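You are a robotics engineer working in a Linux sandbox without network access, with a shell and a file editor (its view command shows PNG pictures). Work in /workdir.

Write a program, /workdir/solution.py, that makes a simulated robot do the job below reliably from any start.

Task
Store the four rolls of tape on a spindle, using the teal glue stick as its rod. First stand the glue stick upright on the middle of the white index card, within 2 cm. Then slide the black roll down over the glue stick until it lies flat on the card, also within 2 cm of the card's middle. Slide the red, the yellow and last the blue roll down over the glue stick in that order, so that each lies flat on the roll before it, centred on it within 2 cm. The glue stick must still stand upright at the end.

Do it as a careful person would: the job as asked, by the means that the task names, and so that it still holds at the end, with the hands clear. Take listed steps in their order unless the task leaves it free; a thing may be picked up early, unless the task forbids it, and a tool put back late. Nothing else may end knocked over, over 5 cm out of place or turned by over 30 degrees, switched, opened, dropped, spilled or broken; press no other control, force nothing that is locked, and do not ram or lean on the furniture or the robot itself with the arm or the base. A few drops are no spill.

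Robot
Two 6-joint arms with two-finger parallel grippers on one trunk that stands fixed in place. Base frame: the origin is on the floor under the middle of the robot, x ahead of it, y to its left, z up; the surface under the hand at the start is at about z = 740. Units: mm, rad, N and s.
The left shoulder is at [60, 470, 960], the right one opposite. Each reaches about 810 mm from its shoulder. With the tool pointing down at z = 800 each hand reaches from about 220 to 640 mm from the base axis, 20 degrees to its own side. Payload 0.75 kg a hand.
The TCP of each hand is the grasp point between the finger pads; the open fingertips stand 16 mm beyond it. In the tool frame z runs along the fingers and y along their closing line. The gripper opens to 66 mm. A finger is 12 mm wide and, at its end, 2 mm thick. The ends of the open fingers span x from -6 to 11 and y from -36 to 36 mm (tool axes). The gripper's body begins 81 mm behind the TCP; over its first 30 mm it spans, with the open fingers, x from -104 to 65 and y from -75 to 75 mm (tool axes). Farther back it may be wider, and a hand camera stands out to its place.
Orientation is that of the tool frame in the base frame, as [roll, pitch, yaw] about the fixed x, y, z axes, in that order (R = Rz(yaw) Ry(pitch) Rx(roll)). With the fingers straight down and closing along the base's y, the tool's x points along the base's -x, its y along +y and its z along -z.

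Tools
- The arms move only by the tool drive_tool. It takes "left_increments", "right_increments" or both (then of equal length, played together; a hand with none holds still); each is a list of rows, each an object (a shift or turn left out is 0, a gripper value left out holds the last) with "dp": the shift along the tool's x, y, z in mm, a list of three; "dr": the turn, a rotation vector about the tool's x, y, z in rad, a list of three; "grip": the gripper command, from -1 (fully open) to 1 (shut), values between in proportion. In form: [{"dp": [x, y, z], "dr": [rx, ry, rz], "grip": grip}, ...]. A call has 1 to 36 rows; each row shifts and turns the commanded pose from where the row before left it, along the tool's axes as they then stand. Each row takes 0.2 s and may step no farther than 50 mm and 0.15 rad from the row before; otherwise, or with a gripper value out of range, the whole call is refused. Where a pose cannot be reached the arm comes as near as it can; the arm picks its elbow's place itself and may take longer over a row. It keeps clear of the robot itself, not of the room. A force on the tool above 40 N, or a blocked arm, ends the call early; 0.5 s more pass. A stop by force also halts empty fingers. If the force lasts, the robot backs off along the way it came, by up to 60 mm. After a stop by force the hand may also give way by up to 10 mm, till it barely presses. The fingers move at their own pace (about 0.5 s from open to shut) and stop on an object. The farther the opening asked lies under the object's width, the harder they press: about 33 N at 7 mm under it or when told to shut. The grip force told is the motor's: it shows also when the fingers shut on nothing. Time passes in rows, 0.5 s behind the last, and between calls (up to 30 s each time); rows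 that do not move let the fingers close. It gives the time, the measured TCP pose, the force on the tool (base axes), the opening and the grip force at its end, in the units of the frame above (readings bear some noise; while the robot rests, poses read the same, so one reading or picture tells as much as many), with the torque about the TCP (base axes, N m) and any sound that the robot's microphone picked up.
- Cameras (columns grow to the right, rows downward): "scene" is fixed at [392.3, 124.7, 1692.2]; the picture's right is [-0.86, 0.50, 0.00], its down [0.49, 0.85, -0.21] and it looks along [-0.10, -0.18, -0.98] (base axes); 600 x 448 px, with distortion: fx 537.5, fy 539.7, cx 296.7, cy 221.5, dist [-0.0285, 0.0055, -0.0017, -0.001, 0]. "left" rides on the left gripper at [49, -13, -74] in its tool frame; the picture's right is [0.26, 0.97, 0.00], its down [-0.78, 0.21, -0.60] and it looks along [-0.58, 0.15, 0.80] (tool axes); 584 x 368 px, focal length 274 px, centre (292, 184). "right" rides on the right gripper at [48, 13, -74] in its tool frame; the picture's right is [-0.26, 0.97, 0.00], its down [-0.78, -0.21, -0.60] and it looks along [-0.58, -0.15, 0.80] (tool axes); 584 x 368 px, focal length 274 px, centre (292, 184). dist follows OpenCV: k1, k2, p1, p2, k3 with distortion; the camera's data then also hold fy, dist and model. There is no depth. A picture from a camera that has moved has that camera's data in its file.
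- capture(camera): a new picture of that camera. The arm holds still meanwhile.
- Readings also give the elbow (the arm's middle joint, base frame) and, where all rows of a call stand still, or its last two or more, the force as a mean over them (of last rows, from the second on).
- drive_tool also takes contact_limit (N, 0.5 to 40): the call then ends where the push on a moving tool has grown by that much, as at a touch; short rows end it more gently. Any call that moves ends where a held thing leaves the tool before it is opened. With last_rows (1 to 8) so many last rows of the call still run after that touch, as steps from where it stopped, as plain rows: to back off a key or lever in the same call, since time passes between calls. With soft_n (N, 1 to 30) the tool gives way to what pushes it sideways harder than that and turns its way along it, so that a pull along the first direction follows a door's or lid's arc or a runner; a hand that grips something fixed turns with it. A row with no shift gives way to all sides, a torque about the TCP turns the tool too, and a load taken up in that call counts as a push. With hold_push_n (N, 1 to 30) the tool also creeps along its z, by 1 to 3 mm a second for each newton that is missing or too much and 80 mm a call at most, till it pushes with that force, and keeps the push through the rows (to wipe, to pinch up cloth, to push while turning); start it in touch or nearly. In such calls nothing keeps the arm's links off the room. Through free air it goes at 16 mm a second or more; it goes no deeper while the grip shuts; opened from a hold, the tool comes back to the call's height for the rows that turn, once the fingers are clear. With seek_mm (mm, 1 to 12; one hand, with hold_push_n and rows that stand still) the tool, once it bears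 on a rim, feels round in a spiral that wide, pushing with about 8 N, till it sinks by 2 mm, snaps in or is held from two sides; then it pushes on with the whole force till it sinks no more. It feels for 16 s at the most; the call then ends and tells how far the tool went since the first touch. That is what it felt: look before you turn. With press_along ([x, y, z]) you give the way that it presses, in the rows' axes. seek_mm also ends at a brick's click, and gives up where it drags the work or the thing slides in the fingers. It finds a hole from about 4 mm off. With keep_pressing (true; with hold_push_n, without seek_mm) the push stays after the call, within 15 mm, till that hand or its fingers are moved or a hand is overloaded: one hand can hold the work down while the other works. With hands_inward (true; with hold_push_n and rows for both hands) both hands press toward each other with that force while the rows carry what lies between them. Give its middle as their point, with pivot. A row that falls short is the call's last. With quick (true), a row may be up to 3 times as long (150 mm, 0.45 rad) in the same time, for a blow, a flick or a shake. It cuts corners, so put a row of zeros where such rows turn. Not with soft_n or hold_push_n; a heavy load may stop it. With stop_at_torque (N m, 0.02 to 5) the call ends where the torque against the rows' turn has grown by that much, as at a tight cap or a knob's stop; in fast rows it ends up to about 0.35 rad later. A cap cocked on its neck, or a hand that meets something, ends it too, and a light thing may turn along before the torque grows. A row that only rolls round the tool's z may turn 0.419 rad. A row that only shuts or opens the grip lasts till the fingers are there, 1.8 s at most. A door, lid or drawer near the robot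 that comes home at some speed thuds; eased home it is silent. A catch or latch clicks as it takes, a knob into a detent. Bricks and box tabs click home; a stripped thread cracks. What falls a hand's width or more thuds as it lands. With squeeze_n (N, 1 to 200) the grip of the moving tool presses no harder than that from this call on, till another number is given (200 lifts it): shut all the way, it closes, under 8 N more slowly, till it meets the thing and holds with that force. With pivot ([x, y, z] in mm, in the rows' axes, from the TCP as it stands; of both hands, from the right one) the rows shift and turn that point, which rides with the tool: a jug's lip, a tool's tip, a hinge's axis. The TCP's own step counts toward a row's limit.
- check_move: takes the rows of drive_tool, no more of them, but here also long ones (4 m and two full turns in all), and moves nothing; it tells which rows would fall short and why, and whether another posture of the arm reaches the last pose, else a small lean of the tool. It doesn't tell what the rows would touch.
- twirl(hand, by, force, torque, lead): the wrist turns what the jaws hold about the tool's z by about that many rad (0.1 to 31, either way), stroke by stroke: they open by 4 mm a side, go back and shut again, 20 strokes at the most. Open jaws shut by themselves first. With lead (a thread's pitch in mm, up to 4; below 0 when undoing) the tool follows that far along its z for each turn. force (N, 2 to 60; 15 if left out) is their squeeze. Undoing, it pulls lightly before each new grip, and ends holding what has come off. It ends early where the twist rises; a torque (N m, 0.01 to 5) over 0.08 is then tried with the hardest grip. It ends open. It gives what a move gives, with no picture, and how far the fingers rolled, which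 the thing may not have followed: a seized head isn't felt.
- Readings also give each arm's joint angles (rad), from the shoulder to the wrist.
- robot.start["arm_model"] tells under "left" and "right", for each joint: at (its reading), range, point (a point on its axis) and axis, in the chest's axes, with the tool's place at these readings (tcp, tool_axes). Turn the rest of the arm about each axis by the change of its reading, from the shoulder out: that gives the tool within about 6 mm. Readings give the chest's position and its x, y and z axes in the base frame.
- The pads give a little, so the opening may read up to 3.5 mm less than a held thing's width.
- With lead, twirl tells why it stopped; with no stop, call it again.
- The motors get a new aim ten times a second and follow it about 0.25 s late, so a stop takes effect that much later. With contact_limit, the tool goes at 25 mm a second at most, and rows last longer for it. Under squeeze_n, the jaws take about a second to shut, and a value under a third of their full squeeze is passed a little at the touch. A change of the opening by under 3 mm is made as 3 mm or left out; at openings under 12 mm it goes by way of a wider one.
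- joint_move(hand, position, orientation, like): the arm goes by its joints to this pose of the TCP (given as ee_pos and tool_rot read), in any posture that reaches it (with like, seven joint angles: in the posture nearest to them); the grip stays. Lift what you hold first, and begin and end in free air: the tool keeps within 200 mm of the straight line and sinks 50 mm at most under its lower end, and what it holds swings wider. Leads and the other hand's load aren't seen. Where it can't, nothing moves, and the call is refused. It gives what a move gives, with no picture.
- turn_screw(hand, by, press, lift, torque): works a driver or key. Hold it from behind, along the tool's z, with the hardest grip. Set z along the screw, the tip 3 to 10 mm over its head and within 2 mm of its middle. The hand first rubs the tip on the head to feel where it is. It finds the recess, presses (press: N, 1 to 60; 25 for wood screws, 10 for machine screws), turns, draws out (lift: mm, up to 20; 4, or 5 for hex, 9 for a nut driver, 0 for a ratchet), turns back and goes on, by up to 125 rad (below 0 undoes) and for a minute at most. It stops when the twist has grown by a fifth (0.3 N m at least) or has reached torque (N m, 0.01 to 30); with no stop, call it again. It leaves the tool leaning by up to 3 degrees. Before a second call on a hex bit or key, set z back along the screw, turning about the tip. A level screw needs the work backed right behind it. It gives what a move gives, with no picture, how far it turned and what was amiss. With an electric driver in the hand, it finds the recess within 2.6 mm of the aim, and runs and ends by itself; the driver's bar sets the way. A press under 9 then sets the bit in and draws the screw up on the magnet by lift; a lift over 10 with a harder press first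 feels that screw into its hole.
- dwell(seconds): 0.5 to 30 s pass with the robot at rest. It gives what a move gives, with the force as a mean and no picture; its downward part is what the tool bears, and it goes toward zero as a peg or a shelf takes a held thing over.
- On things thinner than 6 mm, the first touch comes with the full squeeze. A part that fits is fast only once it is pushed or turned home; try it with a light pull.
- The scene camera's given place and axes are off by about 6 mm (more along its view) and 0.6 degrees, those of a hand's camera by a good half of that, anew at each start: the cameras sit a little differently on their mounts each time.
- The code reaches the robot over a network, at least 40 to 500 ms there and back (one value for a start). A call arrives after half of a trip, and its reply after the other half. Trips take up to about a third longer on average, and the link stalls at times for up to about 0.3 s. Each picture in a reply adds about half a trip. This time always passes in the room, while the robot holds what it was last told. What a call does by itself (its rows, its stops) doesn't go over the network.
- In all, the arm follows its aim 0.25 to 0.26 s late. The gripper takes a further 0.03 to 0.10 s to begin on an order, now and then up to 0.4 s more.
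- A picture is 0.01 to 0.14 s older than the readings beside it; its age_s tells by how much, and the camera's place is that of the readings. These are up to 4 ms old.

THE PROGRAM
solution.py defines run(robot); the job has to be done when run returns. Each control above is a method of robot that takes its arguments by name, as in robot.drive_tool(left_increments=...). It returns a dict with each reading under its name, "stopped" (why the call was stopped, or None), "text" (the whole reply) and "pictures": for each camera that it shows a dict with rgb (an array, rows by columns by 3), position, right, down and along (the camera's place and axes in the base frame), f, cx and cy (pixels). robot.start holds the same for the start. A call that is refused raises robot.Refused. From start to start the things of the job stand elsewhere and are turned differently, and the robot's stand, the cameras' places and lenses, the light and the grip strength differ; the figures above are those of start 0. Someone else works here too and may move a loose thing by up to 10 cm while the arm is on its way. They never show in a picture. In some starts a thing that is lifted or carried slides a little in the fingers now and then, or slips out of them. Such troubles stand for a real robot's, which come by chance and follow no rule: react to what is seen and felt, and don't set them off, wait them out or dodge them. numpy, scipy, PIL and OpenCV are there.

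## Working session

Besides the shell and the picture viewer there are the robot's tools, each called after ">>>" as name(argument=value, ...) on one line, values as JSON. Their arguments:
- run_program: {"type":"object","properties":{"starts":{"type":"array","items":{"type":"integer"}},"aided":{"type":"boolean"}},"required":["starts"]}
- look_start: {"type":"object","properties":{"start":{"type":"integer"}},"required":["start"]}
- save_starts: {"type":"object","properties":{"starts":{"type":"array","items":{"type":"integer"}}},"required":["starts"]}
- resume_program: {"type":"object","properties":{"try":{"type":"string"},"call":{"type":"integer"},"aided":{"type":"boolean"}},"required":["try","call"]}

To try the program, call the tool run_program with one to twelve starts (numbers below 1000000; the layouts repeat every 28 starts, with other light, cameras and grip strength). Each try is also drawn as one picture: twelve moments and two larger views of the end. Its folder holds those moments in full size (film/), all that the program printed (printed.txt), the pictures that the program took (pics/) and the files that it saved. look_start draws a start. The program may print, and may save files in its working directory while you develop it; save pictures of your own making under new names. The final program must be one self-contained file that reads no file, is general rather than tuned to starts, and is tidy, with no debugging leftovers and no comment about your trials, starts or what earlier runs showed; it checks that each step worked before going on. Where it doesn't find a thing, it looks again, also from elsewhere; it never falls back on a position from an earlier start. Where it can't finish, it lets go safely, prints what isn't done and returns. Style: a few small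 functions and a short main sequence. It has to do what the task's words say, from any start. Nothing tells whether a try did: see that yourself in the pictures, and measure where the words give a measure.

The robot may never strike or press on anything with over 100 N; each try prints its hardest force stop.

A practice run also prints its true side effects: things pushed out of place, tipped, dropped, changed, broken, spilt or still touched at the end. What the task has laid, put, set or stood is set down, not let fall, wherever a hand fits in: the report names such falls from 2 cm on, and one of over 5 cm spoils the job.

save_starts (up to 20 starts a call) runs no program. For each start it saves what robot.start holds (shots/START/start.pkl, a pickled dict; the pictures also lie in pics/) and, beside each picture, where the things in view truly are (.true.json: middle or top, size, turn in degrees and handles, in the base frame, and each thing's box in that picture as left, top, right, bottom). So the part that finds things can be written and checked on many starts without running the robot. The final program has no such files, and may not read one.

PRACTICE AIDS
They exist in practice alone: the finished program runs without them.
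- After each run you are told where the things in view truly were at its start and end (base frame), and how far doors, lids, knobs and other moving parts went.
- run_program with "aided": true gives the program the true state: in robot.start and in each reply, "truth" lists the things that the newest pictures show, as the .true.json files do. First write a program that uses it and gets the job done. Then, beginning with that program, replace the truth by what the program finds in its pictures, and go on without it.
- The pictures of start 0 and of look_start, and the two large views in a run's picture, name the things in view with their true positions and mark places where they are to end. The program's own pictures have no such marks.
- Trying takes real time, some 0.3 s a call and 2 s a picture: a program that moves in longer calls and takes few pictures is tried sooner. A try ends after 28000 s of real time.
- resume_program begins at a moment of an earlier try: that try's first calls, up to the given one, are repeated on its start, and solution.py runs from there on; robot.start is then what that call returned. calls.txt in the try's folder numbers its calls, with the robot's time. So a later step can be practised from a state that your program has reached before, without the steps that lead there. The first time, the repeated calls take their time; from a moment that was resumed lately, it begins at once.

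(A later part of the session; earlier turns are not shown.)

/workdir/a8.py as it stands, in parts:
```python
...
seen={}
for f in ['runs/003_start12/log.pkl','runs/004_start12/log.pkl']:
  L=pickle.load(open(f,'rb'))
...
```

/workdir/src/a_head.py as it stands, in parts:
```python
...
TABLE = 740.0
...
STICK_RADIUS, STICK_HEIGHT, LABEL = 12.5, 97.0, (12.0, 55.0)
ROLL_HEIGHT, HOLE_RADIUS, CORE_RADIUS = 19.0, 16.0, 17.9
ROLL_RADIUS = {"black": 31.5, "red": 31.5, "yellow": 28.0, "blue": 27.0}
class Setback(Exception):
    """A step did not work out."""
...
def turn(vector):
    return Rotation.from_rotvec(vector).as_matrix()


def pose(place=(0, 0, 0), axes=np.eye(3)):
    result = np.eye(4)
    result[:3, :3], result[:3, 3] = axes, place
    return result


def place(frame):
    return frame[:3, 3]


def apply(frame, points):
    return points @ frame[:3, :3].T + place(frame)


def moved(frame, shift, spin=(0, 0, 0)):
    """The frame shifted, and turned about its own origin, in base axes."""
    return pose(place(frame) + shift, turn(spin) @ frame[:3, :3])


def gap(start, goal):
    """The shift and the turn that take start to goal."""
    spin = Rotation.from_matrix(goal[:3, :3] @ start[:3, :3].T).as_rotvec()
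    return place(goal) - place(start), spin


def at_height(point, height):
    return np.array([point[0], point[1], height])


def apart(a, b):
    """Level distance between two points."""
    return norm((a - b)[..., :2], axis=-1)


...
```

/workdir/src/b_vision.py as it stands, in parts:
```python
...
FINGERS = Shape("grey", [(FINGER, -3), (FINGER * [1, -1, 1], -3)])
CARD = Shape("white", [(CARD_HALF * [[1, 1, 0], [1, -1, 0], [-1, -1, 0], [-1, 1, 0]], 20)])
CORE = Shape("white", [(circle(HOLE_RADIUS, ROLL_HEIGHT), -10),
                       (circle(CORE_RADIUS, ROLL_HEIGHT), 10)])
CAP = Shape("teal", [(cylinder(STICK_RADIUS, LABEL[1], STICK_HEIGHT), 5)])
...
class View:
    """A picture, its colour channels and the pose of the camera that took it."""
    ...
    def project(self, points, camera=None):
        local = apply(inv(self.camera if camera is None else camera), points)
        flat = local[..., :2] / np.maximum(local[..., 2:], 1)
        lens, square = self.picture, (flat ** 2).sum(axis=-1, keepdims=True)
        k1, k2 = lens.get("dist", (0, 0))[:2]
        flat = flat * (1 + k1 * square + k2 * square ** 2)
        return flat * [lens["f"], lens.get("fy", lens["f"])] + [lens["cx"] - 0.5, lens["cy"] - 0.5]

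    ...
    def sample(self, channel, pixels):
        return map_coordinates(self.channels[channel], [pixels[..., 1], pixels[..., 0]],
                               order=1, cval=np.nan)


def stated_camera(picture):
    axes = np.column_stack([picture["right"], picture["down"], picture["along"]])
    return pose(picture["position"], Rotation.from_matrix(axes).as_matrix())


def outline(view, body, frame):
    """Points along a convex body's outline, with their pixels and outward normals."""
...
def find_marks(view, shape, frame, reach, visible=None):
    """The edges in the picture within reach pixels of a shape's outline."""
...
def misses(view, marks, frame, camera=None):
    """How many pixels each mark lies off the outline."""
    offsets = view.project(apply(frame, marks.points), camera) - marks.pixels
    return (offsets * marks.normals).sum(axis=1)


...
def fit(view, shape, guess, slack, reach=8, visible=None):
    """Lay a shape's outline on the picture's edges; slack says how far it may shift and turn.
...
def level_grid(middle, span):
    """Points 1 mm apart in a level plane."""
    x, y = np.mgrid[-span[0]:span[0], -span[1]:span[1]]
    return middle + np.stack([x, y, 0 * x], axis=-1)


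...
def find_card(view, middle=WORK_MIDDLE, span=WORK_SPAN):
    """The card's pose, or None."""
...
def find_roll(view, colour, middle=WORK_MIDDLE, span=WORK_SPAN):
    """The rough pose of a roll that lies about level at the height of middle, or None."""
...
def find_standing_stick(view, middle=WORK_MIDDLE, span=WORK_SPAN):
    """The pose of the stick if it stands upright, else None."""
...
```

View /workdir/pics/h.png

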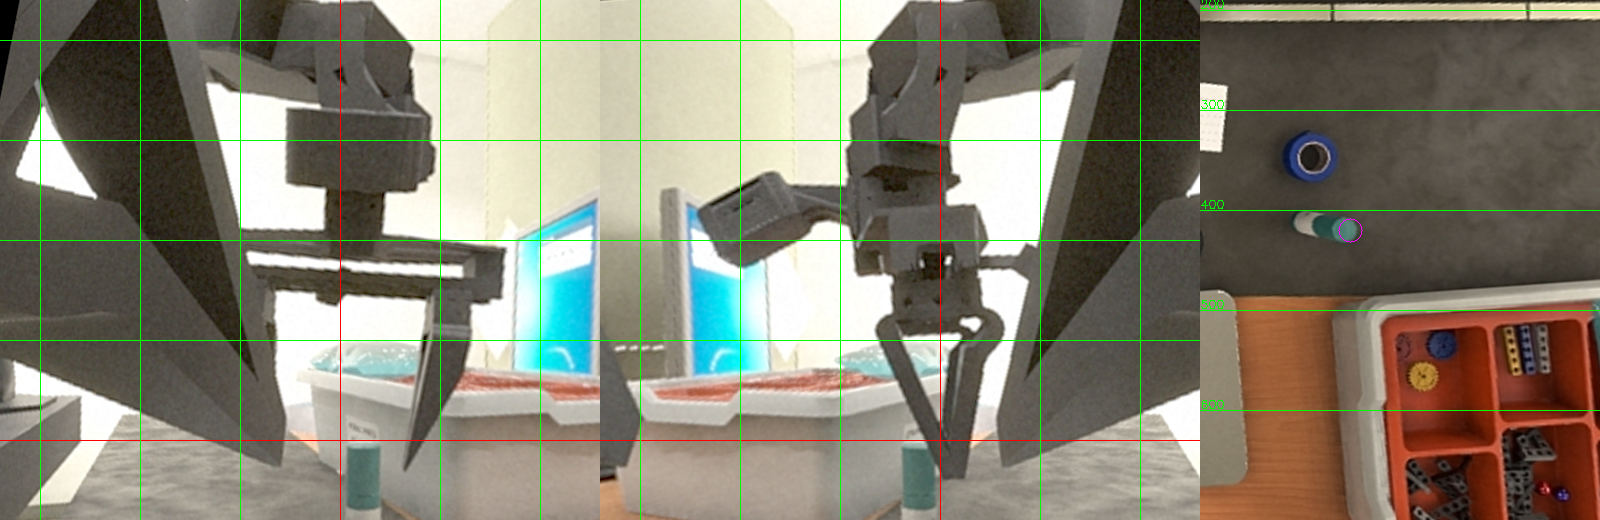

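```bash
cd /workdir; cat >> src/b_vision.py <<'E'
def find_tub(view):
    """The parts tub, known by its orange tray, as posts: rows of x, y, top and radius."""
    grid = level_grid(np.array([600.0, 0.0, TUB_TOP]), (300, 650))
    orange = (view.sample("red", view.project(grid)) > 0.45).astype(np.uint8)
    orange = cv2.morphologyEx(orange, cv2.MORPH_CLOSE, np.ones((9, 9)))
    _, labels, stats, _ = cv2.connectedComponentsWithStats(orange)
    if stats[1:, 4].max(initial=0) < 4000:
        return np.empty((0, 4))
    tray = grid[labels == 1 + stats[1:, 4].argmax()][:, :2]
    hull = cv2.convexHull(tray.astype(np.float32))[:, 0]
    spots = np.vstack([np.linspace(a, b, int(norm(b - a) / 15) + 1, endpoint=False)
                       for a, b in zip(hull, np.roll(hull, 1, axis=0))] + [tray[::700]])
    return np.c_[spots, np.tile([TUB_TOP, TUB_RIM], (len(spots), 1))]


E
sed -i 's/^ROLL_RADIUS = .*/&\nTUB_TOP, TUB_RIM = TABLE + 130, 25.0/' src/a_head.py
cat > src/c_arm.py <<'E'
# ---------------------------------------------------------------- moving

JOINTS = [0, 1, 3, 4, 5, 6]
SAG = np.array([0, -7, 0, 0, 0, 0]) * 1e-3
FRICTION = np.array([2.3, 19, 6.5, 1.5, 2.5, 1.5]) * 1e-3
TRAVEL_HEIGHT = TABLE + 150
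REACH = 588.0


class Arm:
    """An arm with its hand and camera.

    The readings are corrected by calibrated joint offsets, and each command leads the joints
    by their sag and friction, which are learnt as the arm moves.
    """

    def __init__(self, robot, side):
        self.robot, self.side = robot, side
        model, chest = robot.start["arm_model"][side], np.array(robot.start["chest position"])
        self.axes = np.array([axis / norm(axis) for axis in np.array(model["axis"])[JOINTS]])
        self.pivots = np.array(model["point"])[JOINTS] + chest
        self.shoulder = self.pivots[1]
        self.rest = np.array(model["at"])[JOINTS]
        self.rest_tool = pose(model["tcp"] + chest,
                              Rotation.from_matrix(np.transpose(model["tool_axes"])).as_matrix())
        self.offsets, self.shift = np.zeros(6), np.zeros(3)
        self.sag, self.friction = SAG, FRICTION
        self.read(robot.start)
        self.command = self.tool
        self.mount = inv(self.tool) @ stated_camera(robot.start["pictures"][side])

    def chain(self, joints):
        """The tool's pose and its Jacobian at these joint angles."""
        frame, axes, pivots = np.eye(4), [], []
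        for axis, pivot, angle in zip(self.axes, self.pivots, joints - self.rest):
            axes.append(frame[:3, :3] @ axis)
            pivots.append(apply(frame, pivot))
            spin = turn(axis * angle)
            frame = frame @ pose(pivot - spin @ pivot, spin)
        tool = frame @ self.rest_tool
        return tool, np.hstack([np.cross(axes, place(tool) - pivots), axes]).T

    def solve(self, goal, joints):
        for _ in range(30):
            tool, jacobian = self.chain(joints)
            step = np.linalg.lstsq(jacobian, np.concatenate(gap(tool, goal)), rcond=3e-5)[0]
            joints = joints + step / max(1, np.abs(step).max() / 0.4)
            if np.abs(step).max() < 1e-4:
                break
        return joints

    def joints_for(self, goal, near=(0, 0.5, 1.3, 0, 1.3, 0)):
        return self.solve(moved(goal, -self.shift), near + self.offsets) - self.offsets

    def tool_at(self, joints):
        return moved(self.chain(joints + self.offsets)[0], self.shift)

    def read(self, reply):
        def reading(name):
            return np.array(reply[f"{self.side}_{name}"])

        stated = pose(reading("ee_pos"), Rotation.from_euler("xyz", reading("tool_rot")).as_matrix())
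        self.joints = self.solve(stated, reading("joint angles")[JOINTS])
        self.tool = self.tool_at(self.joints)
        self.opening, self.push = reading("grip_width"), reading("ft_force")[2]

    def look(self):
        picture = self.robot.capture(camera=self.side)["pictures"][self.side]
        note("look", side=self.side, picture=picture, tool=self.tool, mount=self.mount, joints=self.joints, opening=self.opening)  #DEV
        return View(picture, self.tool @ self.mount)

    def stance(self, point, yaw=0.0, tilt=0.0):
        """Tool pose at a point: yaw from the line out of the shoulder, fingers tilted forward."""
        out = point - self.shoulder
        heading = turn((np.arctan2(out[1], out[0]) + yaw) * Z)
        return pose(point, heading @ turn((np.pi - tilt) * Y))

    def reaches(self, goal):
        return norm(apply(goal, -200 * Z) - self.shift - self.shoulder) < REACH

    def rows(self, poses):
        steps = [gap(pose(), inv(a) @ b) for a, b in zip([self.command] + poses, poses)]
        return {f"{self.side}_increments": [{"dp": list(dp), "dr": list(dr)} for dp, dr in steps]}

    def allows(self, goal):
        """Whether the robot's own body leaves room for this pose, with a little to spare."""
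        high = moved(goal, (TRAVEL_HEIGHT + 60 - goal[2, 3]) * Z + 0.1 * at_height(self.shoulder - place(goal), 0))
        low = moved(goal, -6 * X - 8 * Z)
        path = [(self.joints + self.joints_for(high)) / 2, self.joints_for(high), self.joints_for(low)]
        reply = self.robot.check_move(**self.rows([self.chain(joints)[0] for joints in path]))
        note("check", side=self.side, text=reply["text"])  #DEV
        return "short" not in reply["text"]

    def follow(self, path, learn=True):
        """Drive through joint angles that begin at the present ones."""
        way = np.clip(np.diff(path, axis=0) / 3e-4, -1, 1)
        lead = way * self.friction
        aims = [path[0] + 0.7 * lead[0], *(path[1:] + lead),
                *(path[-1] + share * lead[-1] for share in (1, 1, 0.3))]
        poses = [self.chain(aim + self.sag)[0] for aim in aims]
        for first in range(0, len(poses), 36):
            reply = self.robot.drive_tool(**self.rows(poses[first:first + 36]))
            self.command = poses[first:first + 36][-1]
            self.read(reply)
            note("move", side=self.side, tool=self.tool, goal=self.tool_at(path[-1]), push=self.push, opening=self.opening, joints=self.joints, sag=self.sag, friction=self.friction)  #DEV
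            if reply["stopped"] or "out of reach" in reply["text"]:
                self.command, self.sag = self.chain(self.joints)[0], SAG
                raise Setback(f"the {self.side} arm was stopped on its way")
        if learn:
            miss = np.clip(path[-1] - self.joints, -0.012, 0.012)
            self.sag = self.sag + 0.4 * miss
            self.friction = np.clip(self.friction + 0.15 * miss * way[-1], 0.4 * FRICTION, 2 * FRICTION)

    def move(self, goal, pace=25.0, learn=True):
        """Go in a straight line, by at most pace mm a row."""
        end, shift = self.joints_for(goal), place(goal) - place(self.tool)
        count = int(1.6 * max(norm(shift) / pace, norm(end - self.joints) / 0.09)) + 2
        path = [self.joints]
        for share in 0.5 - 0.5 * np.cos(np.linspace(0, np.pi, count + 1)[1:]):
            axes = self.tool_at(self.joints + share * (end - self.joints))[:3, :3]
            path.append(self.joints_for(pose(place(self.tool) + share * shift, axes), path[-1]))
        self.follow(np.array(path), learn)

    def trim(self, goal, within=0.7):
        """Take out what a move has missed, sparing the stiff joints where that will do."""
        weights = np.array([1, 1, 0.4, 40, 40, 40])
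        for _ in range(8):
            miss = np.concatenate(gap(self.tool, goal))
            if norm(miss[:3] * [1, 1, 0.3]) < within:
                return
            jacobian = self.chain(self.joints + self.offsets)[1] * weights[:, None]
            used = np.abs(self.joints_for(goal) - self.joints) >= [0, 0.005, 0.005, 0.006, 0, 0.01]
            step = np.linalg.lstsq(jacobian * used, miss * weights, rcond=0.02)[0]
            self.follow(self.joints + np.outer([0, 0.5, 1], step))

    def settle(self, goal, pace=25.0, within=0.7):
        if norm(gap(self.tool, goal)[0]) > 3 or norm(gap(self.tool, goal)[1]) > 0.02:
            self.move(goal, pace)
        self.trim(goal, within)

    def rise(self, height=TRAVEL_HEIGHT, pace=12.0):
        if self.tool[2, 3] < height - 10:
            self.move(moved(self.tool, (height - self.tool[2, 3]) * Z), pace)

    def grip(self, opening, squeeze=200):
        rows = {f"{self.side}_increments": [{"grip": 1 - opening / 33}, {}]}
        self.read(self.robot.drive_tool(**rows, squeeze_n=squeeze))
        note("grip", side=self.side, tool=self.tool, push=self.push, opening=self.opening)  #DEV

    def park(self):
        goal = self.stance(self.shoulder * [1, 1.04, 1] + [270, 0, 50])
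        if norm(gap(self.tool, goal)[0]) > 40:
            self.rise()
            self.move(goal, 35)


E
cat > src/d_calib.py <<'E'
# ---------------------------------------------------------------- calibrating

# Where to look at the card from: height, distance back, yaw and tilt.
CARD_VIEWS = [(220, 70, 0, 0), (145, 55, -0.9, 0), (145, 55, 0.9, 0), (145, 125, 0, 0.35),
              (145, 25, 0, -0.15), (220, 160, 0, 0.3), (160, 95, -0.6, 0.2), (160, 95, 0.6, 0.2)]


def finger_marks(arm, views):
    """Find the open fingers in the mean of several pictures: the camera's mount and their edges."""
    def near_tip(points):
        return apply(inv(fingers), points)[:, 2] > -9

    rgb = np.mean([view.picture["rgb"] for view in views], axis=0)
    view = View({**views[0].picture, "rgb": rgb}, arm.mount)
    fingers = pose()
    points, _, normals = map(np.vstack, zip(*(outline(view, body, fingers) for body, _ in FINGERS.bodies)))
    shifts = np.mgrid[-12:12.1:0.75, -12:12.1:0.75, -14:14.1:1].reshape(3, -1).T
    pixels = view.project(points + shifts[:, None])
    rise = view.sample("grey", pixels + 2 * normals) - view.sample("grey", pixels - 2 * normals)
    fingers = pose(shifts[np.nansum(rise.clip(-12, 12)[:, near_tip(points)], axis=1).argmax()])
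    fingers, share = fit(view, FINGERS, fingers, [3, 3, 3, 0.006, 0.006, 0.006], 4, near_tip)
    note("fingers", side=arm.side, share=share, shift=place(fingers))  #DEV
    if share < 0.6:
        raise Setback(f"the {arm.side} camera does not show its fingers")
    return inv(fingers) @ arm.mount, find_marks(view, FINGERS, fingers, 2, near_tip)


def card_marks(arm, card):
    """Look at the card from several sides: joint angles, view and card edges of each look."""
    looks, middle = [], place(card)
    for height, back, yaw, tilt in CARD_VIEWS:
        goal = arm.stance(middle + height * Z, yaw, tilt)
        goal = moved(goal, back * np.cross(Z, goal[:3, 1]))
        if len(looks) < 6 and arm.reaches(goal) and arm.allows(goal):
            arm.move(goal)
            view = arm.look()
            seen = find_card(view, middle, (130, 130))
            if seen is not None:
                seen = seen if seen[:3, 0] @ card[:3, 0] > 0 else seen @ pose(axes=turn(np.pi * Z))
                looks.append((arm.joints, view, find_marks(view, CARD, seen, 2)))
    return looks


def calibrate(arm, card):
    """Fit the arm's joint offsets and its camera's mount to looks at the card and the fingers."""
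    def unpack(change):
        offsets, shift, slip, spin, yaw = np.split(change * slack, [6, 9, 12, 15])
        return offsets, shift, moved(mount, slip, spin), moved(card, 0, yaw * Z)

    def errors(change):
        offsets, shift, camera, target = unpack(change)
        return np.concatenate([misses(looks[0][1], fingers, pose(), camera)] + [
            misses(view, marks, target, moved(arm.chain(joints + offsets)[0], shift) @ camera)
            for joints, view, marks in looks])

    looks = card_marks(arm, card)
    if len(looks) < 3:
        raise Setback(f"the {arm.side} camera does not find the card")
    mount, fingers = finger_marks(arm, [view for _, view, _ in looks])
    slack = np.r_[0.02, 0.015, 0.015, 0.08, 0.03, 0.03, [15] * 3, [3] * 3, [0.006] * 3, 0.02]
    change = least_squares(lambda c: np.r_[errors(c), c], np.zeros(16), loss="soft_l1").x
    note("calib", side=arm.side, n=len(looks), offs=np.degrees((change * slack)[:6]), rest=(change * slack)[6:12], mount=place(unpack(change)[2]), err=np.percentile(np.abs(errors(change)), [50, 90, 99]))  #DEV
    if np.percentile(np.abs(errors(change)), 93) > 2:
        raise Setback(f"the {arm.side} camera's looks at the card disagree")
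    arm.offsets, arm.shift, arm.mount, _ = unpack(change)
    arm.tool = arm.tool_at(arm.joints)


E
cat > src/e_task.py <<'E'
# ---------------------------------------------------------------- planning a grasp

TIP = np.array([2.5, 0.0, 16.0])
HAND_FACES = [((-6, 11), 36, 16), ((-14, 18), 44, -14), ((-30, 32), 56, -52), ((35, 65), 28, -64),
              ((-28, 28), 75, -81), ((-105, -70), 36, -86), ((-122, 40), 40, -110)]
HAND = np.vstack([np.mgrid[back:front:5j, -side:side:9j, z:z:1j].reshape(3, -1).T
                  for (back, front), side, z in HAND_FACES])


def tip_at(stance):
    return stance @ pose(-TIP)


def clearance(tool, posts):
    points = apply(tool, HAND)[:, None]
    beside = apart(points, posts[:, :3]) - posts[:, 3]
    return np.maximum(beside, points[..., 2] - posts[:, 2]).min(initial=100)


def plan_carry(arms, source, target, posts, target_posts):
    options = []
    for arm in arms:
        for tilt in (0, -0.1, 0.1, -0.2, 0.2, -0.3, 0.3, 0.45):
            def costs(point, around, lift):
                for yaw in np.arange(-2.7, 2.71, 0.3):
                    tool = tip_at(arm.stance(point, yaw, tilt))
                    if arm.reaches(moved(tool, lift * Z)):
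                        yield max(0, 22 - clearance(tool, around)) / 4 + 0.4 * abs(yaw), tool
            end = min(costs(target, target_posts, 110), key=lambda o: o[0], default=None)
            if end:
                for cost, tool in costs(source, posts, 60):
                    options.append((cost + end[0] + 5 * abs(tilt) + apart(source, arm.shoulder) / 1000, arm, tool, end[1], tilt))
    for cost, arm, start, end, tilt in sorted(options, key=lambda o: o[0])[:60]:
        if arm.allows(start) and arm.allows(end):
            note("plan", side=arm.side, cost=cost, tilt=tilt, clear=clearance(start, posts), q0=arm.joints_for(start), q1=arm.joints_for(end))  #DEV
            return arm, start, end
    raise Setback("no reach")


def see_roll(view, colour, near, span=60, slack=(6, 6, 3, 0.03, 0.03, 0)):
    rough = find_roll(view, colour, place(near), (span, span))
    if rough is None:
        raise Setback("roll not seen")
    roll, share = fit(view, CORE, pose(place(rough), near[:3, :3]), slack)
    note("roll", at=place(roll), axis=np.degrees(roll[:2, 2]), share=share)  #DEV
    return roll


def see_stick(view, near):
    stick = find_standing_stick(view, place(near), (60, 60))
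    if stick is None:
        raise Setback("stick not seen")
    note("stick", at=place(stick))  #DEV
    return stick


def run(robot):
    arms = [Arm(robot, side) for side in ("right", "left")]
    def survey():
        for arm in arms: arm.park()
        return View(robot.capture(camera="scene")["pictures"]["scene"])
    scene = survey()
    card = find_card(scene); tub = find_tub(scene)
    for arm in arms:
        calibrate(arm, card); arm.park()
    stick = find_standing_stick(scene)
    arm, start, end = plan_carry(arms, place(stick) + 52 * Z, place(card) + 52 * Z, tub, tub)
    def over(tool, point): return tip_at(pose(point, tool[:3, :3]))
    arm.move(over(start, place(stick) + 150 * Z))
    stick = see_stick(arm.look(), stick)
    arm.settle(over(start, place(stick) + 108 * Z))
    stick = see_stick(arm.look(), stick)
    arm.settle(over(start, place(stick) + 52 * Z), 10)
    arm.look()
    arm.grip(0, 20)
    arm.look()
    arm.rise(arm.tool[2, 3] + 40)
    arm.look()
    arm.settle(moved(end, 40 * Z))
    arm.look()
    arm.settle(moved(end, 8 * Z), 8)
    arm.look()
    arm.move(moved(end, -1 * Z), 3, False)
    arm.grip(66)
    arm.look()
    arm.rise()
    stick = see_stick(arm.look(), card)
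    for level, colour in enumerate(ROLL_RADIUS):
        scene = survey()
        roll = find_roll(scene, colour)
        seat = at_height(place(stick), TABLE + level * ROLL_HEIGHT)
        posts = np.vstack([tub, [*place(stick) + STICK_HEIGHT * Z, STICK_RADIUS]])
        arm, start, end = plan_carry(arms, place(roll) + 7 * Z, at_height(seat, TABLE + 7), posts, tub)
        arm.move(over(start, place(roll) + 135 * Z))
        for height in (50, 24, 24):
            roll = see_roll(arm.look(), colour, pose(at_height(place(roll), TABLE)))
            arm.settle(over(start, place(roll) + height * Z), 12)
        arm.settle(over(start, place(roll) + 14 * Z), 3)
        arm.settle(over(start, place(roll) + 7 * Z), 3)
        roll = see_roll(arm.look(), colour, roll)
        arm.grip(0)
        held = inv(arm.tool) @ roll
        def regard():
            view = arm.look()
            held2 = inv(arm.tool) @ see_roll(view, colour, arm.tool @ held, slack=(6, 6, 6, .1, .1, 0))
            note("held", at=place(held2), axis=np.degrees(held2[:2, 2]))  #DEV
            return view, held2
        view, held = regard()
        arm.rise()
        view, held = regard()
        def carrying(point):
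            spin = np.cross((end @ held)[:3, 2], Z)
            tool = moved(end, 0, spin)
            return moved(tool, point - place(tool @ held))
        for height in (125, 106, 106, 88, 70, level * 19 + 8):
            arm.settle(carrying(at_height(place(stick), TABLE + height)), 25 if height > 120 else 4)
            view, held = regard()
            ring = arm.tool @ held
            def through(points):
                eye, local = apply(inv(ring), place(view.camera)), apply(inv(ring), points)
                r = [norm((eye + (local - eye) * np.minimum((z - eye[2]) / (local[:, 2:] - eye[2]), 1))[:, :2], axis=1) for z in (0, ROLL_HEIGHT)]
                return np.maximum(*r) < HOLE_RADIUS - 1
            cap, share = fit(view, CAP, stick, [4, 4, 0.3, 0, 0, 0], 10, through)
            note("cap", at=place(cap), share=share, n=find_marks(view, CAP, cap, 2, through).sought)  #DEV
            if share > .5: stick = cap
        arm.move(carrying(at_height(place(stick), TABLE + level * 19 - 1)), 3, False)
        arm.grip(66)
        arm.look()
        arm.rise(pace=6)
        view = arm.look()
        stick = see_stick(view, stick)
    survey()
E
cat > src/z_dev.py <<'E'


LOG = []
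def note(kind, **k): LOG.append((kind, k))
_run = run
def run(robot):
    import pickle, traceback
    class Spy:
        start = robot.start; Refused = robot.Refused; n = 0
        def __getattr__(s, name):
            def f(**k):
                Spy.n += 1
                r = getattr(robot, name)(**k)
                t = [l for l in r['text'].split('\n') if not l.startswith(('left_', 'right_', 'time', 'chest', 'taken')) and 'joints allow' not in l]
                note('call', n=Spy.n, name=name, t=r.get('time_s'), text=t if name != 'check_move' else [], truth=r.get('truth') if name == 'capture' else None)
                if k.get('camera') == 'scene': note('scene', picture=r['pictures']['scene'])
                return r
            return f
    try: _run(Spy())
    except Exception: print(traceback.format_exc()[-600:])
    finally: pickle.dump(LOG, open('log.pkl', 'wb'))
E
cat > build.sh <<'E'
#!/bin/sh
cd /workdir
if [ "$1" = final ]; then cat src/[a-y]_*.py | grep -v '#DEV' > solution.py; else cat src/[a-z]_*.py > solution.py; fi
python3 -c "import ast;ast.parse(open('solution.py').read())" && wc -l solution.py
E
cat > show.py <<'E'
import pickle,sys,numpy as np,glob
np.set_printoptions(precision=1,suppress=True,linewidth=250)
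d=glob.glob('runs/*'+sys.argv[1])[0] if not sys.argv[1].startswith('runs') else sys.argv[1]
skip=sys.argv[2].split(',') if len(sys.argv)>2 else []
lo,hi=(int(sys.argv[3]),int(sys.argv[4])) if len(sys.argv)>4 else (0,1e9)
n=0;pic=0;t=0
for k,v in pickle.load(open(d+'/log.pkl','rb')):
    o=None
    if k=='call':
        n=v['n']; t=v['t'] or t
        if v['text']: o=str(v['text'])[:230]
        if v['truth'] and 'truth' not in skip: k='truth'; o=' '.join('%s%s t%s'%(x['name'][-4:],[int(c) for c in x['centre']],x.get('tilt')) for x in v['truth'] if x['name'] in('glue stick','insulating tape roll'))
    elif k in('look','scene'): pic+=1; o='#%d'%(pic-1)
    elif k=='move': o=f"{v['side'][0]} {v['tool'][:3,3]} err {v['goal'][:3,3]-v['tool'][:3,3]} F {v['push']} w {v['opening']} t {t}"
    elif k=='grip': o=f"{v['tool'][:3,3]} F {v['push']} w {v['opening']} t {t}"
    elif k=='check': o=v['text'][:130] if 'short' in v['text'] else None
    else: o=f'#{pic-1} '+' '.join(f"{a} {round(float(b),2) if isinstance(b,float) else b}" for a,b in v.items())
    if o and k not in skip and lo<=n<=hi: print(n,k,' '.join(o.split()))
E
cat > pv.py <<'E'
import pickle,sys,cv2,numpy as np,glob
d=glob.glob('runs/*'+sys.argv[1])[0]; cols,sc=int(sys.argv[2]),float(sys.argv[3])
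P=[v['picture']['rgb'] for k,v in pickle.load(open(d+'/log.pkl','rb')) if k in('look','scene')]
ids=[]
for a in sys.argv[4:]: ids+=list(range(*map(int,a.split(':')))) if ':' in a else [int(a)]
ims=[]
for i in ids:
    if i>=len(P): break
    im=cv2.resize(np.ascontiguousarray(P[i][...,::-1]),None,fx=sc*368/P[i].shape[0],fy=sc*368/P[i].shape[0],interpolation=cv2.INTER_AREA if sc<1 else cv2.INTER_CUBIC)
    cv2.putText(im,str(i%len(P)),(3,14),0,.5,(0,255,0),1); ims.append(im)
h=max(i.shape[0] for i in ims); w=max(i.shape[1] for i in ims)
W=np.zeros((h*-(-len(ims)//cols),w*cols,3),np.uint8)
for k,i in enumerate(ims): W[k//cols*h:k//cols*h+i.shape[0],k%cols*w:k%cols*w+i.shape[1]]=i
cv2.imwrite('pics/h.png',W)
E
chmod +x build.sh; ./build.sh; cat > t2.py <<'E'
import pickle,time
exec(open('solution.py').read())
np.set_printoptions(precision=2,suppress=True,linewidth=200)
for i in range(18):
    s=pickle.load(open(f'shots/{i}/start.pkl','rb')); t=find_tub(View(s['pictures']['scene']))
    import json; st=np.array([x for c in('scene','left') for x in json.load(open(f'shots/{i}/pics/000_{c}.true.json'))['things'] if x['name']=='glue stick'][0]['centre'][:2])
    print(i,len(t),np.round(t[:,:2].min(0)-st) if len(t) else '',np.round(t[:,:2].max(0)-st) if len(t) else '',end=' | ')
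class R: start=s
for side in('left','right'):
    a=Arm(R,side)
    for p,y,t in[([300,0,760],0,0),([300,0,760],2.7,.2),([229,-265 if side=='right' else 265,760],-.5,-.2),([330,-490 if side=='right' else 490,1010],0,0)]:
        g=a.stance(np.array(p,float),y,t); t0=time.time(); q=a.joints_for(g); print(q,norm(gap(a.tool_at(q),g)[0]).round(2),round(time.time()-t0,4))
E
python3 t2.py
```

```text
664 solution.py
0 50 [75. 21.] [228. 119.] | 1 50 [118.  97.] [270. 229.] | 2 115 [74. 20.] [348. 254.] | 3 166 [114.  26.] [360. 422.] | 4 52 [74. 17.] [154. 208.] | 5 180 [79. 30.] [352. 424.] | 6 35 [79. 18.] [176. 105.] | 7 84 [81. 27.] [347. 145.] | 8 187 [75. 13.] [348. 409.] | 9 44 [77. 22.] [207. 124.] | 10 0   | 11 42 [119.  90.] [261. 210.] | 12 161 [85. 33.] [359. 341.] | 13 112 [71. 16.] [347. 215.] | 14 89 [170.  12.] [354. 243.] | 15 103 [80. 26.] [356. 172.] | 16 45 [77. 21.] [179. 154.] | 17 126 [59. 23.] [334. 237.] | [ 1.1   0.87  1.22 -0.    1.05 -0.  ] 0.0 0.0034
[ 1.13  1.01  0.95 -0.08  1.37  2.75] 0.0 0.0042
[ 0.95  0.36  2.3  -0.14  0.68 -0.32] 0.0 0.0032
[-0.07 -0.28  2.03 -0.    1.39 -0.  ] 0.0 0.0024
[ 1.1   0.87  1.22 -0.    1.05 -0.  ] 0.0 0.0036
[1.07 1.01 0.95 0.08 1.37 3.53] 0.0 0.0047
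[0.82 0.36 2.3  0.14 0.68 0.32] 0.0 0.0022
[-0.07 -0.28  2.03 -0.    1.39 -0.  ] 0.0 0.0016
```

```bash
cd /workdir; python3 - <<'E'
s=open('src/c_arm.py').read()
s=s.replace("""                break
        return joints
""","""                break
        return (joints + np.pi) % (2 * np.pi) - np.pi
""")
open('src/c_arm.py','w').write(s)
E
./build.sh
```

```text
664 solution.py
```

>>> run_program(starts=[1], aided=true)

```text
start 1: the program ran to its end; ended at 223 s after 88 calls; force stops 0; side effects: none; picture: runs/006_start1/film.png
truly, at the start (base frame, mm): glue stick middle [420.0, 50.0, 781.0], turned -90.0 degrees; index card middle [293.0, -60.0, 740.0], turned 160.0 degrees; insulating tape roll middle [438.0, -159.0, 749.0], turned 136.0 degrees; insulating tape roll middle [415.0, -336.0, 749.0], turned -20.0 degrees; insulating tape roll middle [296.0, -282.0, 749.0], turned 110.0 degrees; insulating tape roll middle [368.0, 213.0, 749.0], turned 125.0 degrees; glue stick cap middle [420.0, 50.0, 820.0], turned -90.0 degrees; large gear wheel middle [545.0, 109.0, 825.0], turned -90.0 degrees; large gear wheel middle [541.0, 155.0, 825.0], turned -90.0 degrees; large gear wheel middle [573.0, 134.0, 825.0], turned -90.0 degrees; five-hole strut middle [545.0, 241.0, 826.0], turned 7.0 degrees; five-hole strut middle [544.0, 257.0, 826.0], turned 4.0 degrees; kitchen scale tare button middle [528.0, -171.0, 759.0], slid to -0.0 (shut 0.0, open 2.0); bent strut middle [681.0, 162.0, 834.0], turned -44.0 degrees; four-hole strut middle [676.0, 163.0, 826.0], turned 40.0 degrees; kitchen scale middle [610.0, -110.0, 749.0], turned -86.0 degrees
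truly, at the end (base frame, mm): glue stick middle [294.0, -59.0, 781.0], turned -163.0 degrees; index card middle [293.0, -60.0, 740.0], turned 160.0 degrees; insulating tape roll middle [376.0, -179.0, 749.0], turned 138.0 degrees; insulating tape roll middle [415.0, -336.0, 749.0], turned -20.0 degrees; insulating tape roll middle [296.0, -282.0, 749.0], turned 110.0 degrees; insulating tape roll middle [368.0, 213.0, 749.0], turned 125.0 degrees; kitchen scale tare button middle [528.0, -171.0, 759.0], slid to -0.0 (shut 0.0, open 2.0); glue stick cap middle [294.0, -59.0, 820.0], turned -163.0 degrees; kitchen scale middle [610.0, -110.0, 749.0], turned -86.0 degrees; plastic bag middle [534.0, 376.0, 886.0]; large gear wheel middle [522.0, 415.0, 825.0], turned -90.0 degrees; large gear wheel middle [545.0, 109.0, 825.0], turned -90.0 degrees; large gear wheel middle [573.0, 134.0, 825.0], turned -90.0 degrees; large gear wheel middle [541.0, 155.0, 825.0], turned -90.0 degrees; small model wheel middle [625.0, 397.0, 831.0], turned -90.0 degrees; square axle middle [679.0, 122.0, 831.0], turned 47.0 degrees
truly, parts that move: kitchen scale tare button slides from 0 (shut) to 2 (open) mm: -0 at the start, -0 to -0 on the way, -0 at the end; computer power button slides from 0 (shut) to 2 (open) mm: -0 at the start, -0 to -0 on the way, -0 at the end
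Traceback (most recent call last):
  File "solution.py", line 662, in run
    try: _run(Spy())
         ~~~~^^^^^^^
  File "solution.py", line 607, in run
    roll = see_roll(arm.look(), colour, pose(at_height(place(roll), TABLE)))
  File "solution.py", line 554, in see_roll
    raise Setback("roll not seen")
<run_path>.Setback: roll not seen
```

```bash
cd /workdir && ls && cat build.sh && cat src/a_head.py src/b_vision.py
```

```text
a1.py
a2.py
a3.py
a4.py
a5.py
a6.py
a7.py
a8.py
build.sh
core0.py
kin.py
mont.py
pics
pv.py
runs
shots
show.py
solution.py
src
start0
summ.py
t1.py
t2.py
vis0.py
#!/bin/sh
cd /workdir
if [ "$1" = final ]; then cat src/[a-y]_*.py | grep -v '#DEV' > solution.py; else cat src/[a-z]_*.py > solution.py; fi
python3 -c "import ast;ast.parse(open('solution.py').read())" && wc -l solution.py
"""Stand the glue stick on the index card and slide four rolls of tape down over it.

The scene camera tells roughly where things are. Each arm is calibrated on the card, and its
own camera then guides every grasp and every fit. Poses are 4 x 4 matrices in mm; a thing's
pose has its origin in the middle of its underside and z along its own axis.
"""
from collections import namedtuple

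import cv2
import numpy as np
from numpy.linalg import inv, norm
from scipy.ndimage import map_coordinates
from scipy.optimize import least_squares
from scipy.spatial.transform import Rotation

X, Y, Z = np.eye(3)
TABLE = 740.0
WORK_MIDDLE, WORK_SPAN = np.array([410.0, -40.0, TABLE]), (250, 480)
CARD_HALF = np.array([63.5, 38.1, 0.0])
STICK_RADIUS, STICK_HEIGHT, LABEL = 12.5, 97.0, (12.0, 55.0)
ROLL_HEIGHT, HOLE_RADIUS, CORE_RADIUS = 19.0, 16.0, 17.9
ROLL_RADIUS = {"black": 31.5, "red": 31.5, "yellow": 28.0, "blue": 27.0}
TUB_TOP, TUB_RIM = TABLE + 130, 25.0


class Setback(Exception):
    """A step did not work out."""


# ---------------------------------------------------------------- geometry

def turn(vector):
    return Rotation.from_rotvec(vector).as_matrix()


def pose(place=(0, 0, 0), axes=np.eye(3)):
    result = np.eye(4)
    result[:3, :3], result[:3, 3] = axes, place
    return result


def place(frame):
    return frame[:3, 3]


def apply(frame, points):
    return points @ frame[:3, :3].T + place(frame)


def moved(frame, shift, spin=(0, 0, 0)):
    """The frame shifted, and turned about its own origin, in base axes."""
    return pose(place(frame) + shift, turn(spin) @ frame[:3, :3])


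def gap(start, goal):
    """The shift and the turn that take start to goal."""
    spin = Rotation.from_matrix(goal[:3, :3] @ start[:3, :3].T).as_rotvec()
    return place(goal) - place(start), spin


def at_height(point, height):
    return np.array([point[0], point[1], height])


def apart(a, b):
    """Level distance between two points."""
    return norm((a - b)[..., :2], axis=-1)


def lean(frame):
    """Angle between a thing's axis and the vertical."""
    return np.arccos(np.clip(frame[2, 2], -1, 1))


def circle(radius, height=0.0, count=60):
    angles = np.arange(count) * 2 * np.pi / count
    return np.c_[radius * np.cos(angles), radius * np.sin(angles), np.full(count, height)]


def cylinder(radius, low, high):
    return np.vstack([circle(radius, low), circle(radius, high)])


# ---------------------------------------------------------------- seeing

# A shape lists convex bodies, each with the least drop of its channel across its outline.
Shape = namedtuple("Shape", "channel bodies")
Marks = namedtuple("Marks", "points pixels normals sought")

FINGER = np.array([[7.8, 33, 16], [-2.3, 33, 16], [7.7, 34.3, 16],
                   [-10.4, 34.8, -14], [15.5, 42.4, -14]])
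FINGERS = Shape("grey", [(FINGER, -3), (FINGER * [1, -1, 1], -3)])
CARD = Shape("white", [(CARD_HALF * [[1, 1, 0], [1, -1, 0], [-1, -1, 0], [-1, 1, 0]], 20)])
CORE = Shape("white", [(circle(HOLE_RADIUS, ROLL_HEIGHT), -10),
                       (circle(CORE_RADIUS, ROLL_HEIGHT), 10)])
CAP = Shape("teal", [(cylinder(STICK_RADIUS, LABEL[1], STICK_HEIGHT), 5)])
STICK = Shape("teal", CAP.bodies + [(cylinder(STICK_RADIUS - 0.5, 0, LABEL[0]), 5)])


class View:
    """A picture, its colour channels and the pose of the camera that took it."""

    def __init__(self, picture, camera=None):
        self.picture = picture
        self.camera = stated_camera(picture) if camera is None else camera
        rgb = cv2.GaussianBlur(picture["rgb"].astype(np.float32), (0, 0), 0.7)
        red, green, blue = rgb.transpose(2, 0, 1)
        white, level = rgb.min(axis=2), rgb.max(axis=2) + 20
        teal = np.maximum(np.minimum(green, blue) - red - np.maximum(blue - green - 15, 0), 0)
        self.channels = {
            "grey": rgb.mean(axis=2), "white": white, "light": np.log(white + 20),
            "teal": teal, "tealness": teal / level,
            "black": 1 - (level - white) / 90,
            "red": (red - np.maximum(green, blue)) / level,
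            "yellow": (np.minimum(red, green) - blue) / level,
            "blue": (blue - np.maximum(red, green)) / level}

    def project(self, points, camera=None):
        local = apply(inv(self.camera if camera is None else camera), points)
        flat = local[..., :2] / np.maximum(local[..., 2:], 1)
        lens, square = self.picture, (flat ** 2).sum(axis=-1, keepdims=True)
        k1, k2 = lens.get("dist", (0, 0))[:2]
        flat = flat * (1 + k1 * square + k2 * square ** 2)
        return flat * [lens["f"], lens.get("fy", lens["f"])] + [lens["cx"] - 0.5, lens["cy"] - 0.5]

    def ground(self, pixel, height):
        """Roughly where a pixel's ray meets a level plane."""
        lens, eye = self.picture, place(self.camera)
        ray = self.camera[:3, :3] @ [pixel[0] - lens["cx"], pixel[1] - lens["cy"], lens["f"]]
        return eye + ray * (height - eye[2]) / min(ray[2], -1)

    def sample(self, channel, pixels):
        return map_coordinates(self.channels[channel], [pixels[..., 1], pixels[..., 0]],
                               order=1, cval=np.nan)


def stated_camera(picture):
    axes = np.column_stack([picture["right"], picture["down"], picture["along"]])
    return pose(picture["position"], Rotation.from_matrix(axes).as_matrix())


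def outline(view, body, frame):
    """Points along a convex body's outline, with their pixels and outward normals."""
    corners = view.project(apply(frame, body))
    hull = cv2.convexHull(corners.astype(np.float32), returnPoints=False)[:, 0]
    hull = np.r_[hull, hull[0]]
    sides = np.diff(corners[hull], axis=0)
    run = np.r_[0, np.cumsum(norm(sides, axis=1))]
    stops = (np.arange(72) + 0.5) / 72 * run[-1]
    points = np.column_stack([np.interp(stops, run, column) for column in body[hull].T])
    normals = sides[np.searchsorted(run, stops) - 1, ::-1] * [1, -1]
    return points, view.project(apply(frame, points)), normals / norm(normals, axis=1)[:, None]


def find_marks(view, shape, frame, reach, visible=None):
    """The edges in the picture within reach pixels of a shape's outline."""
    found, sought = [], 0
    steps = np.arange(-reach, reach + 0.01, 0.125)
    for body, least in shape.bodies:
        points, pixels, normals = outline(view, body, frame)
        across = normals[:, None]
        line = pixels[:, None] + steps[:, None] * across
        drop = sum(view.sample(shape.channel, line - wide * across)
                   - view.sample(shape.channel, line + wide * across) for wide in (0.6, 1.1))
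        shown = np.isfinite(drop[:, len(steps) // 2])
        if visible:
            shown &= visible(apply(frame, points))
        drop = np.nan_to_num(drop / (2 * least))
        best = drop.argmax(axis=1)
        good = shown & (drop.max(axis=1) > 1) & (np.abs(steps[best]) < reach)
        found.append((points[good], line[np.arange(len(line)), best][good], normals[good]))
        sought += shown.sum()
    return Marks(*map(np.concatenate, zip(*found)), sought)


def misses(view, marks, frame, camera=None):
    """How many pixels each mark lies off the outline."""
    offsets = view.project(apply(frame, marks.points), camera) - marks.pixels
    return (offsets * marks.normals).sum(axis=1)


def tempered(errors, scale):
    """Residuals in which outliers count for little."""
    return np.sign(errors) * np.sqrt(np.log1p((errors / scale) ** 2))


def fit(view, shape, guess, slack, reach=8, visible=None):
    """Lay a shape's outline on the picture's edges; slack says how far it may shift and turn.

    Returns the pose and the share of the outline that the picture confirms.
    """
    def varied(change):
        return moved(guess, *(change * slack).reshape(2, 3))

    change = np.zeros(6)
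    for span in (reach, max(reach // 2, 3), 3, 2):
        marks = find_marks(view, shape, varied(change), span, visible)
        change = least_squares(
            lambda c: np.r_[tempered(misses(view, marks, varied(c)), span / 3), c], change).x
    hits = (np.abs(misses(view, marks, varied(change))) < 1.3).sum()
    return varied(change), hits / max(marks.sought, 12)


def level_grid(middle, span):
    """Points 1 mm apart in a level plane."""
    x, y = np.mgrid[-span[0]:span[0], -span[1]:span[1]]
    return middle + np.stack([x, y, 0 * x], axis=-1)


def shifted(plan, offset):
    return np.roll(plan, -np.round(offset[:2]).astype(int), (0, 1))


def contrast(plan, highs, lows, full):
    """For each place in a plan view: how well it is higher at highs than at lows (0 to 1)."""
    return sum(np.fmin(np.fmax((shifted(plan, high) - shifted(plan, low)) / full, 0), 1)
               for high, low in zip(highs, lows)) / len(highs)


def peak(grid, score):
    score = cv2.GaussianBlur(score, (0, 0), 0.7)
    return score.max(), grid.reshape(-1, 3)[score.argmax()]


def find_card(view, middle=WORK_MIDDLE, span=WORK_SPAN):
    """The card's pose, or None."""
    grid = level_grid(middle, span)
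    plan = view.sample("light", view.project(grid))
    rim = np.array([point for side in (-1, 1) for along in (-0.75, 0, 0.75)
                    for point in ([side, along, 0], [along, side, 0])])
    inside, outside = (rim * CARD_HALF + margin * np.trunc(rim) for margin in (-9, 9))
    options = []
    for angle in np.arange(0, np.pi, np.pi / 18):
        axes = turn(angle * Z)
        score = contrast(plan, inside @ axes.T, outside @ axes.T, 0.5)
        options.append((*peak(grid, cv2.blur(score, (15, 15))), axes))
    score, centre, axes = max(options, key=lambda option: option[0])
    far = norm(place(view.camera) - centre) > 600
    slack = [10, 10, 0, 0, 0, 0.1] if far else [10, 10, 15, 0.1, 0.1, 0.1]
    card, share = fit(view, CARD, pose(centre, axes), slack, 6 if far else 16)
    return card if score > 0.6 and share > 0.6 else None


def find_roll(view, colour, middle=WORK_MIDDLE, span=WORK_SPAN):
    """The rough pose of a roll that lies about level at the height of middle, or None."""
    grid = level_grid(middle, span)
    pixels = view.project(grid + ROLL_HEIGHT * Z)
    plan, tinted = view.sample("light", pixels), view.sample(colour, pixels) > 0.3
    hole, core, tape = (circle(radius, count=20) for radius in (12, 17, 22))
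    ring = np.minimum(contrast(plan, core, hole, 0.25), contrast(plan, core, tape, 0.25))
    score, centre = peak(grid, ring * np.mean([shifted(tinted, point) for point in tape], axis=0))
    return pose(centre) if score > 0.55 else None


def teal_patches(view):
    """The middle pixel and the area in pixels of each teal patch."""
    mask = (view.channels["tealness"] > 0.17).astype(np.uint8)
    _, _, stats, middles = cv2.connectedComponentsWithStats(mask)
    return [(middle, area) for middle, area in zip(middles[1:], stats[1:, 4]) if area > 12]


def find_standing_stick(view, middle=WORK_MIDDLE, span=WORK_SPAN):
    """The pose of the stick if it stands upright, else None."""
    options = [(None, 0.6)]
    for pixel, area in teal_patches(view):
        spot = view.ground(pixel, TABLE + (LABEL[1] + STICK_HEIGHT) / 2)
        size = area * (apply(inv(view.camera), spot)[2] / view.picture["f"]) ** 2
        if 300 < size < 2500 and (np.abs(spot - middle)[:2] < span).all():
            options.append(fit(view, CAP, pose(at_height(spot, TABLE)), [8, 8, 1, 0, 0, 0]))
    return max(options, key=lambda option: option[1])[0]


def find_tub(view):
    """The parts tub, known by its orange tray, as posts: rows of x, y, top and radius."""
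    grid = level_grid(np.array([600.0, 0.0, TUB_TOP]), (300, 650))
    orange = (view.sample("red", view.project(grid)) > 0.45).astype(np.uint8)
    orange = cv2.morphologyEx(orange, cv2.MORPH_CLOSE, np.ones((9, 9)))
    _, labels, stats, _ = cv2.connectedComponentsWithStats(orange)
    if stats[1:, 4].max(initial=0) < 4000:
        return np.empty((0, 4))
    tray = grid[labels == 1 + stats[1:, 4].argmax()][:, :2]
    hull = cv2.convexHull(tray.astype(np.float32))[:, 0]
    spots = np.vstack([np.linspace(a, b, int(norm(b - a) / 15) + 1, endpoint=False)
                       for a, b in zip(hull, np.roll(hull, 1, axis=0))] + [tray[::700]])
    return np.c_[spots, np.tile([TUB_TOP, TUB_RIM], (len(spots), 1))]
```

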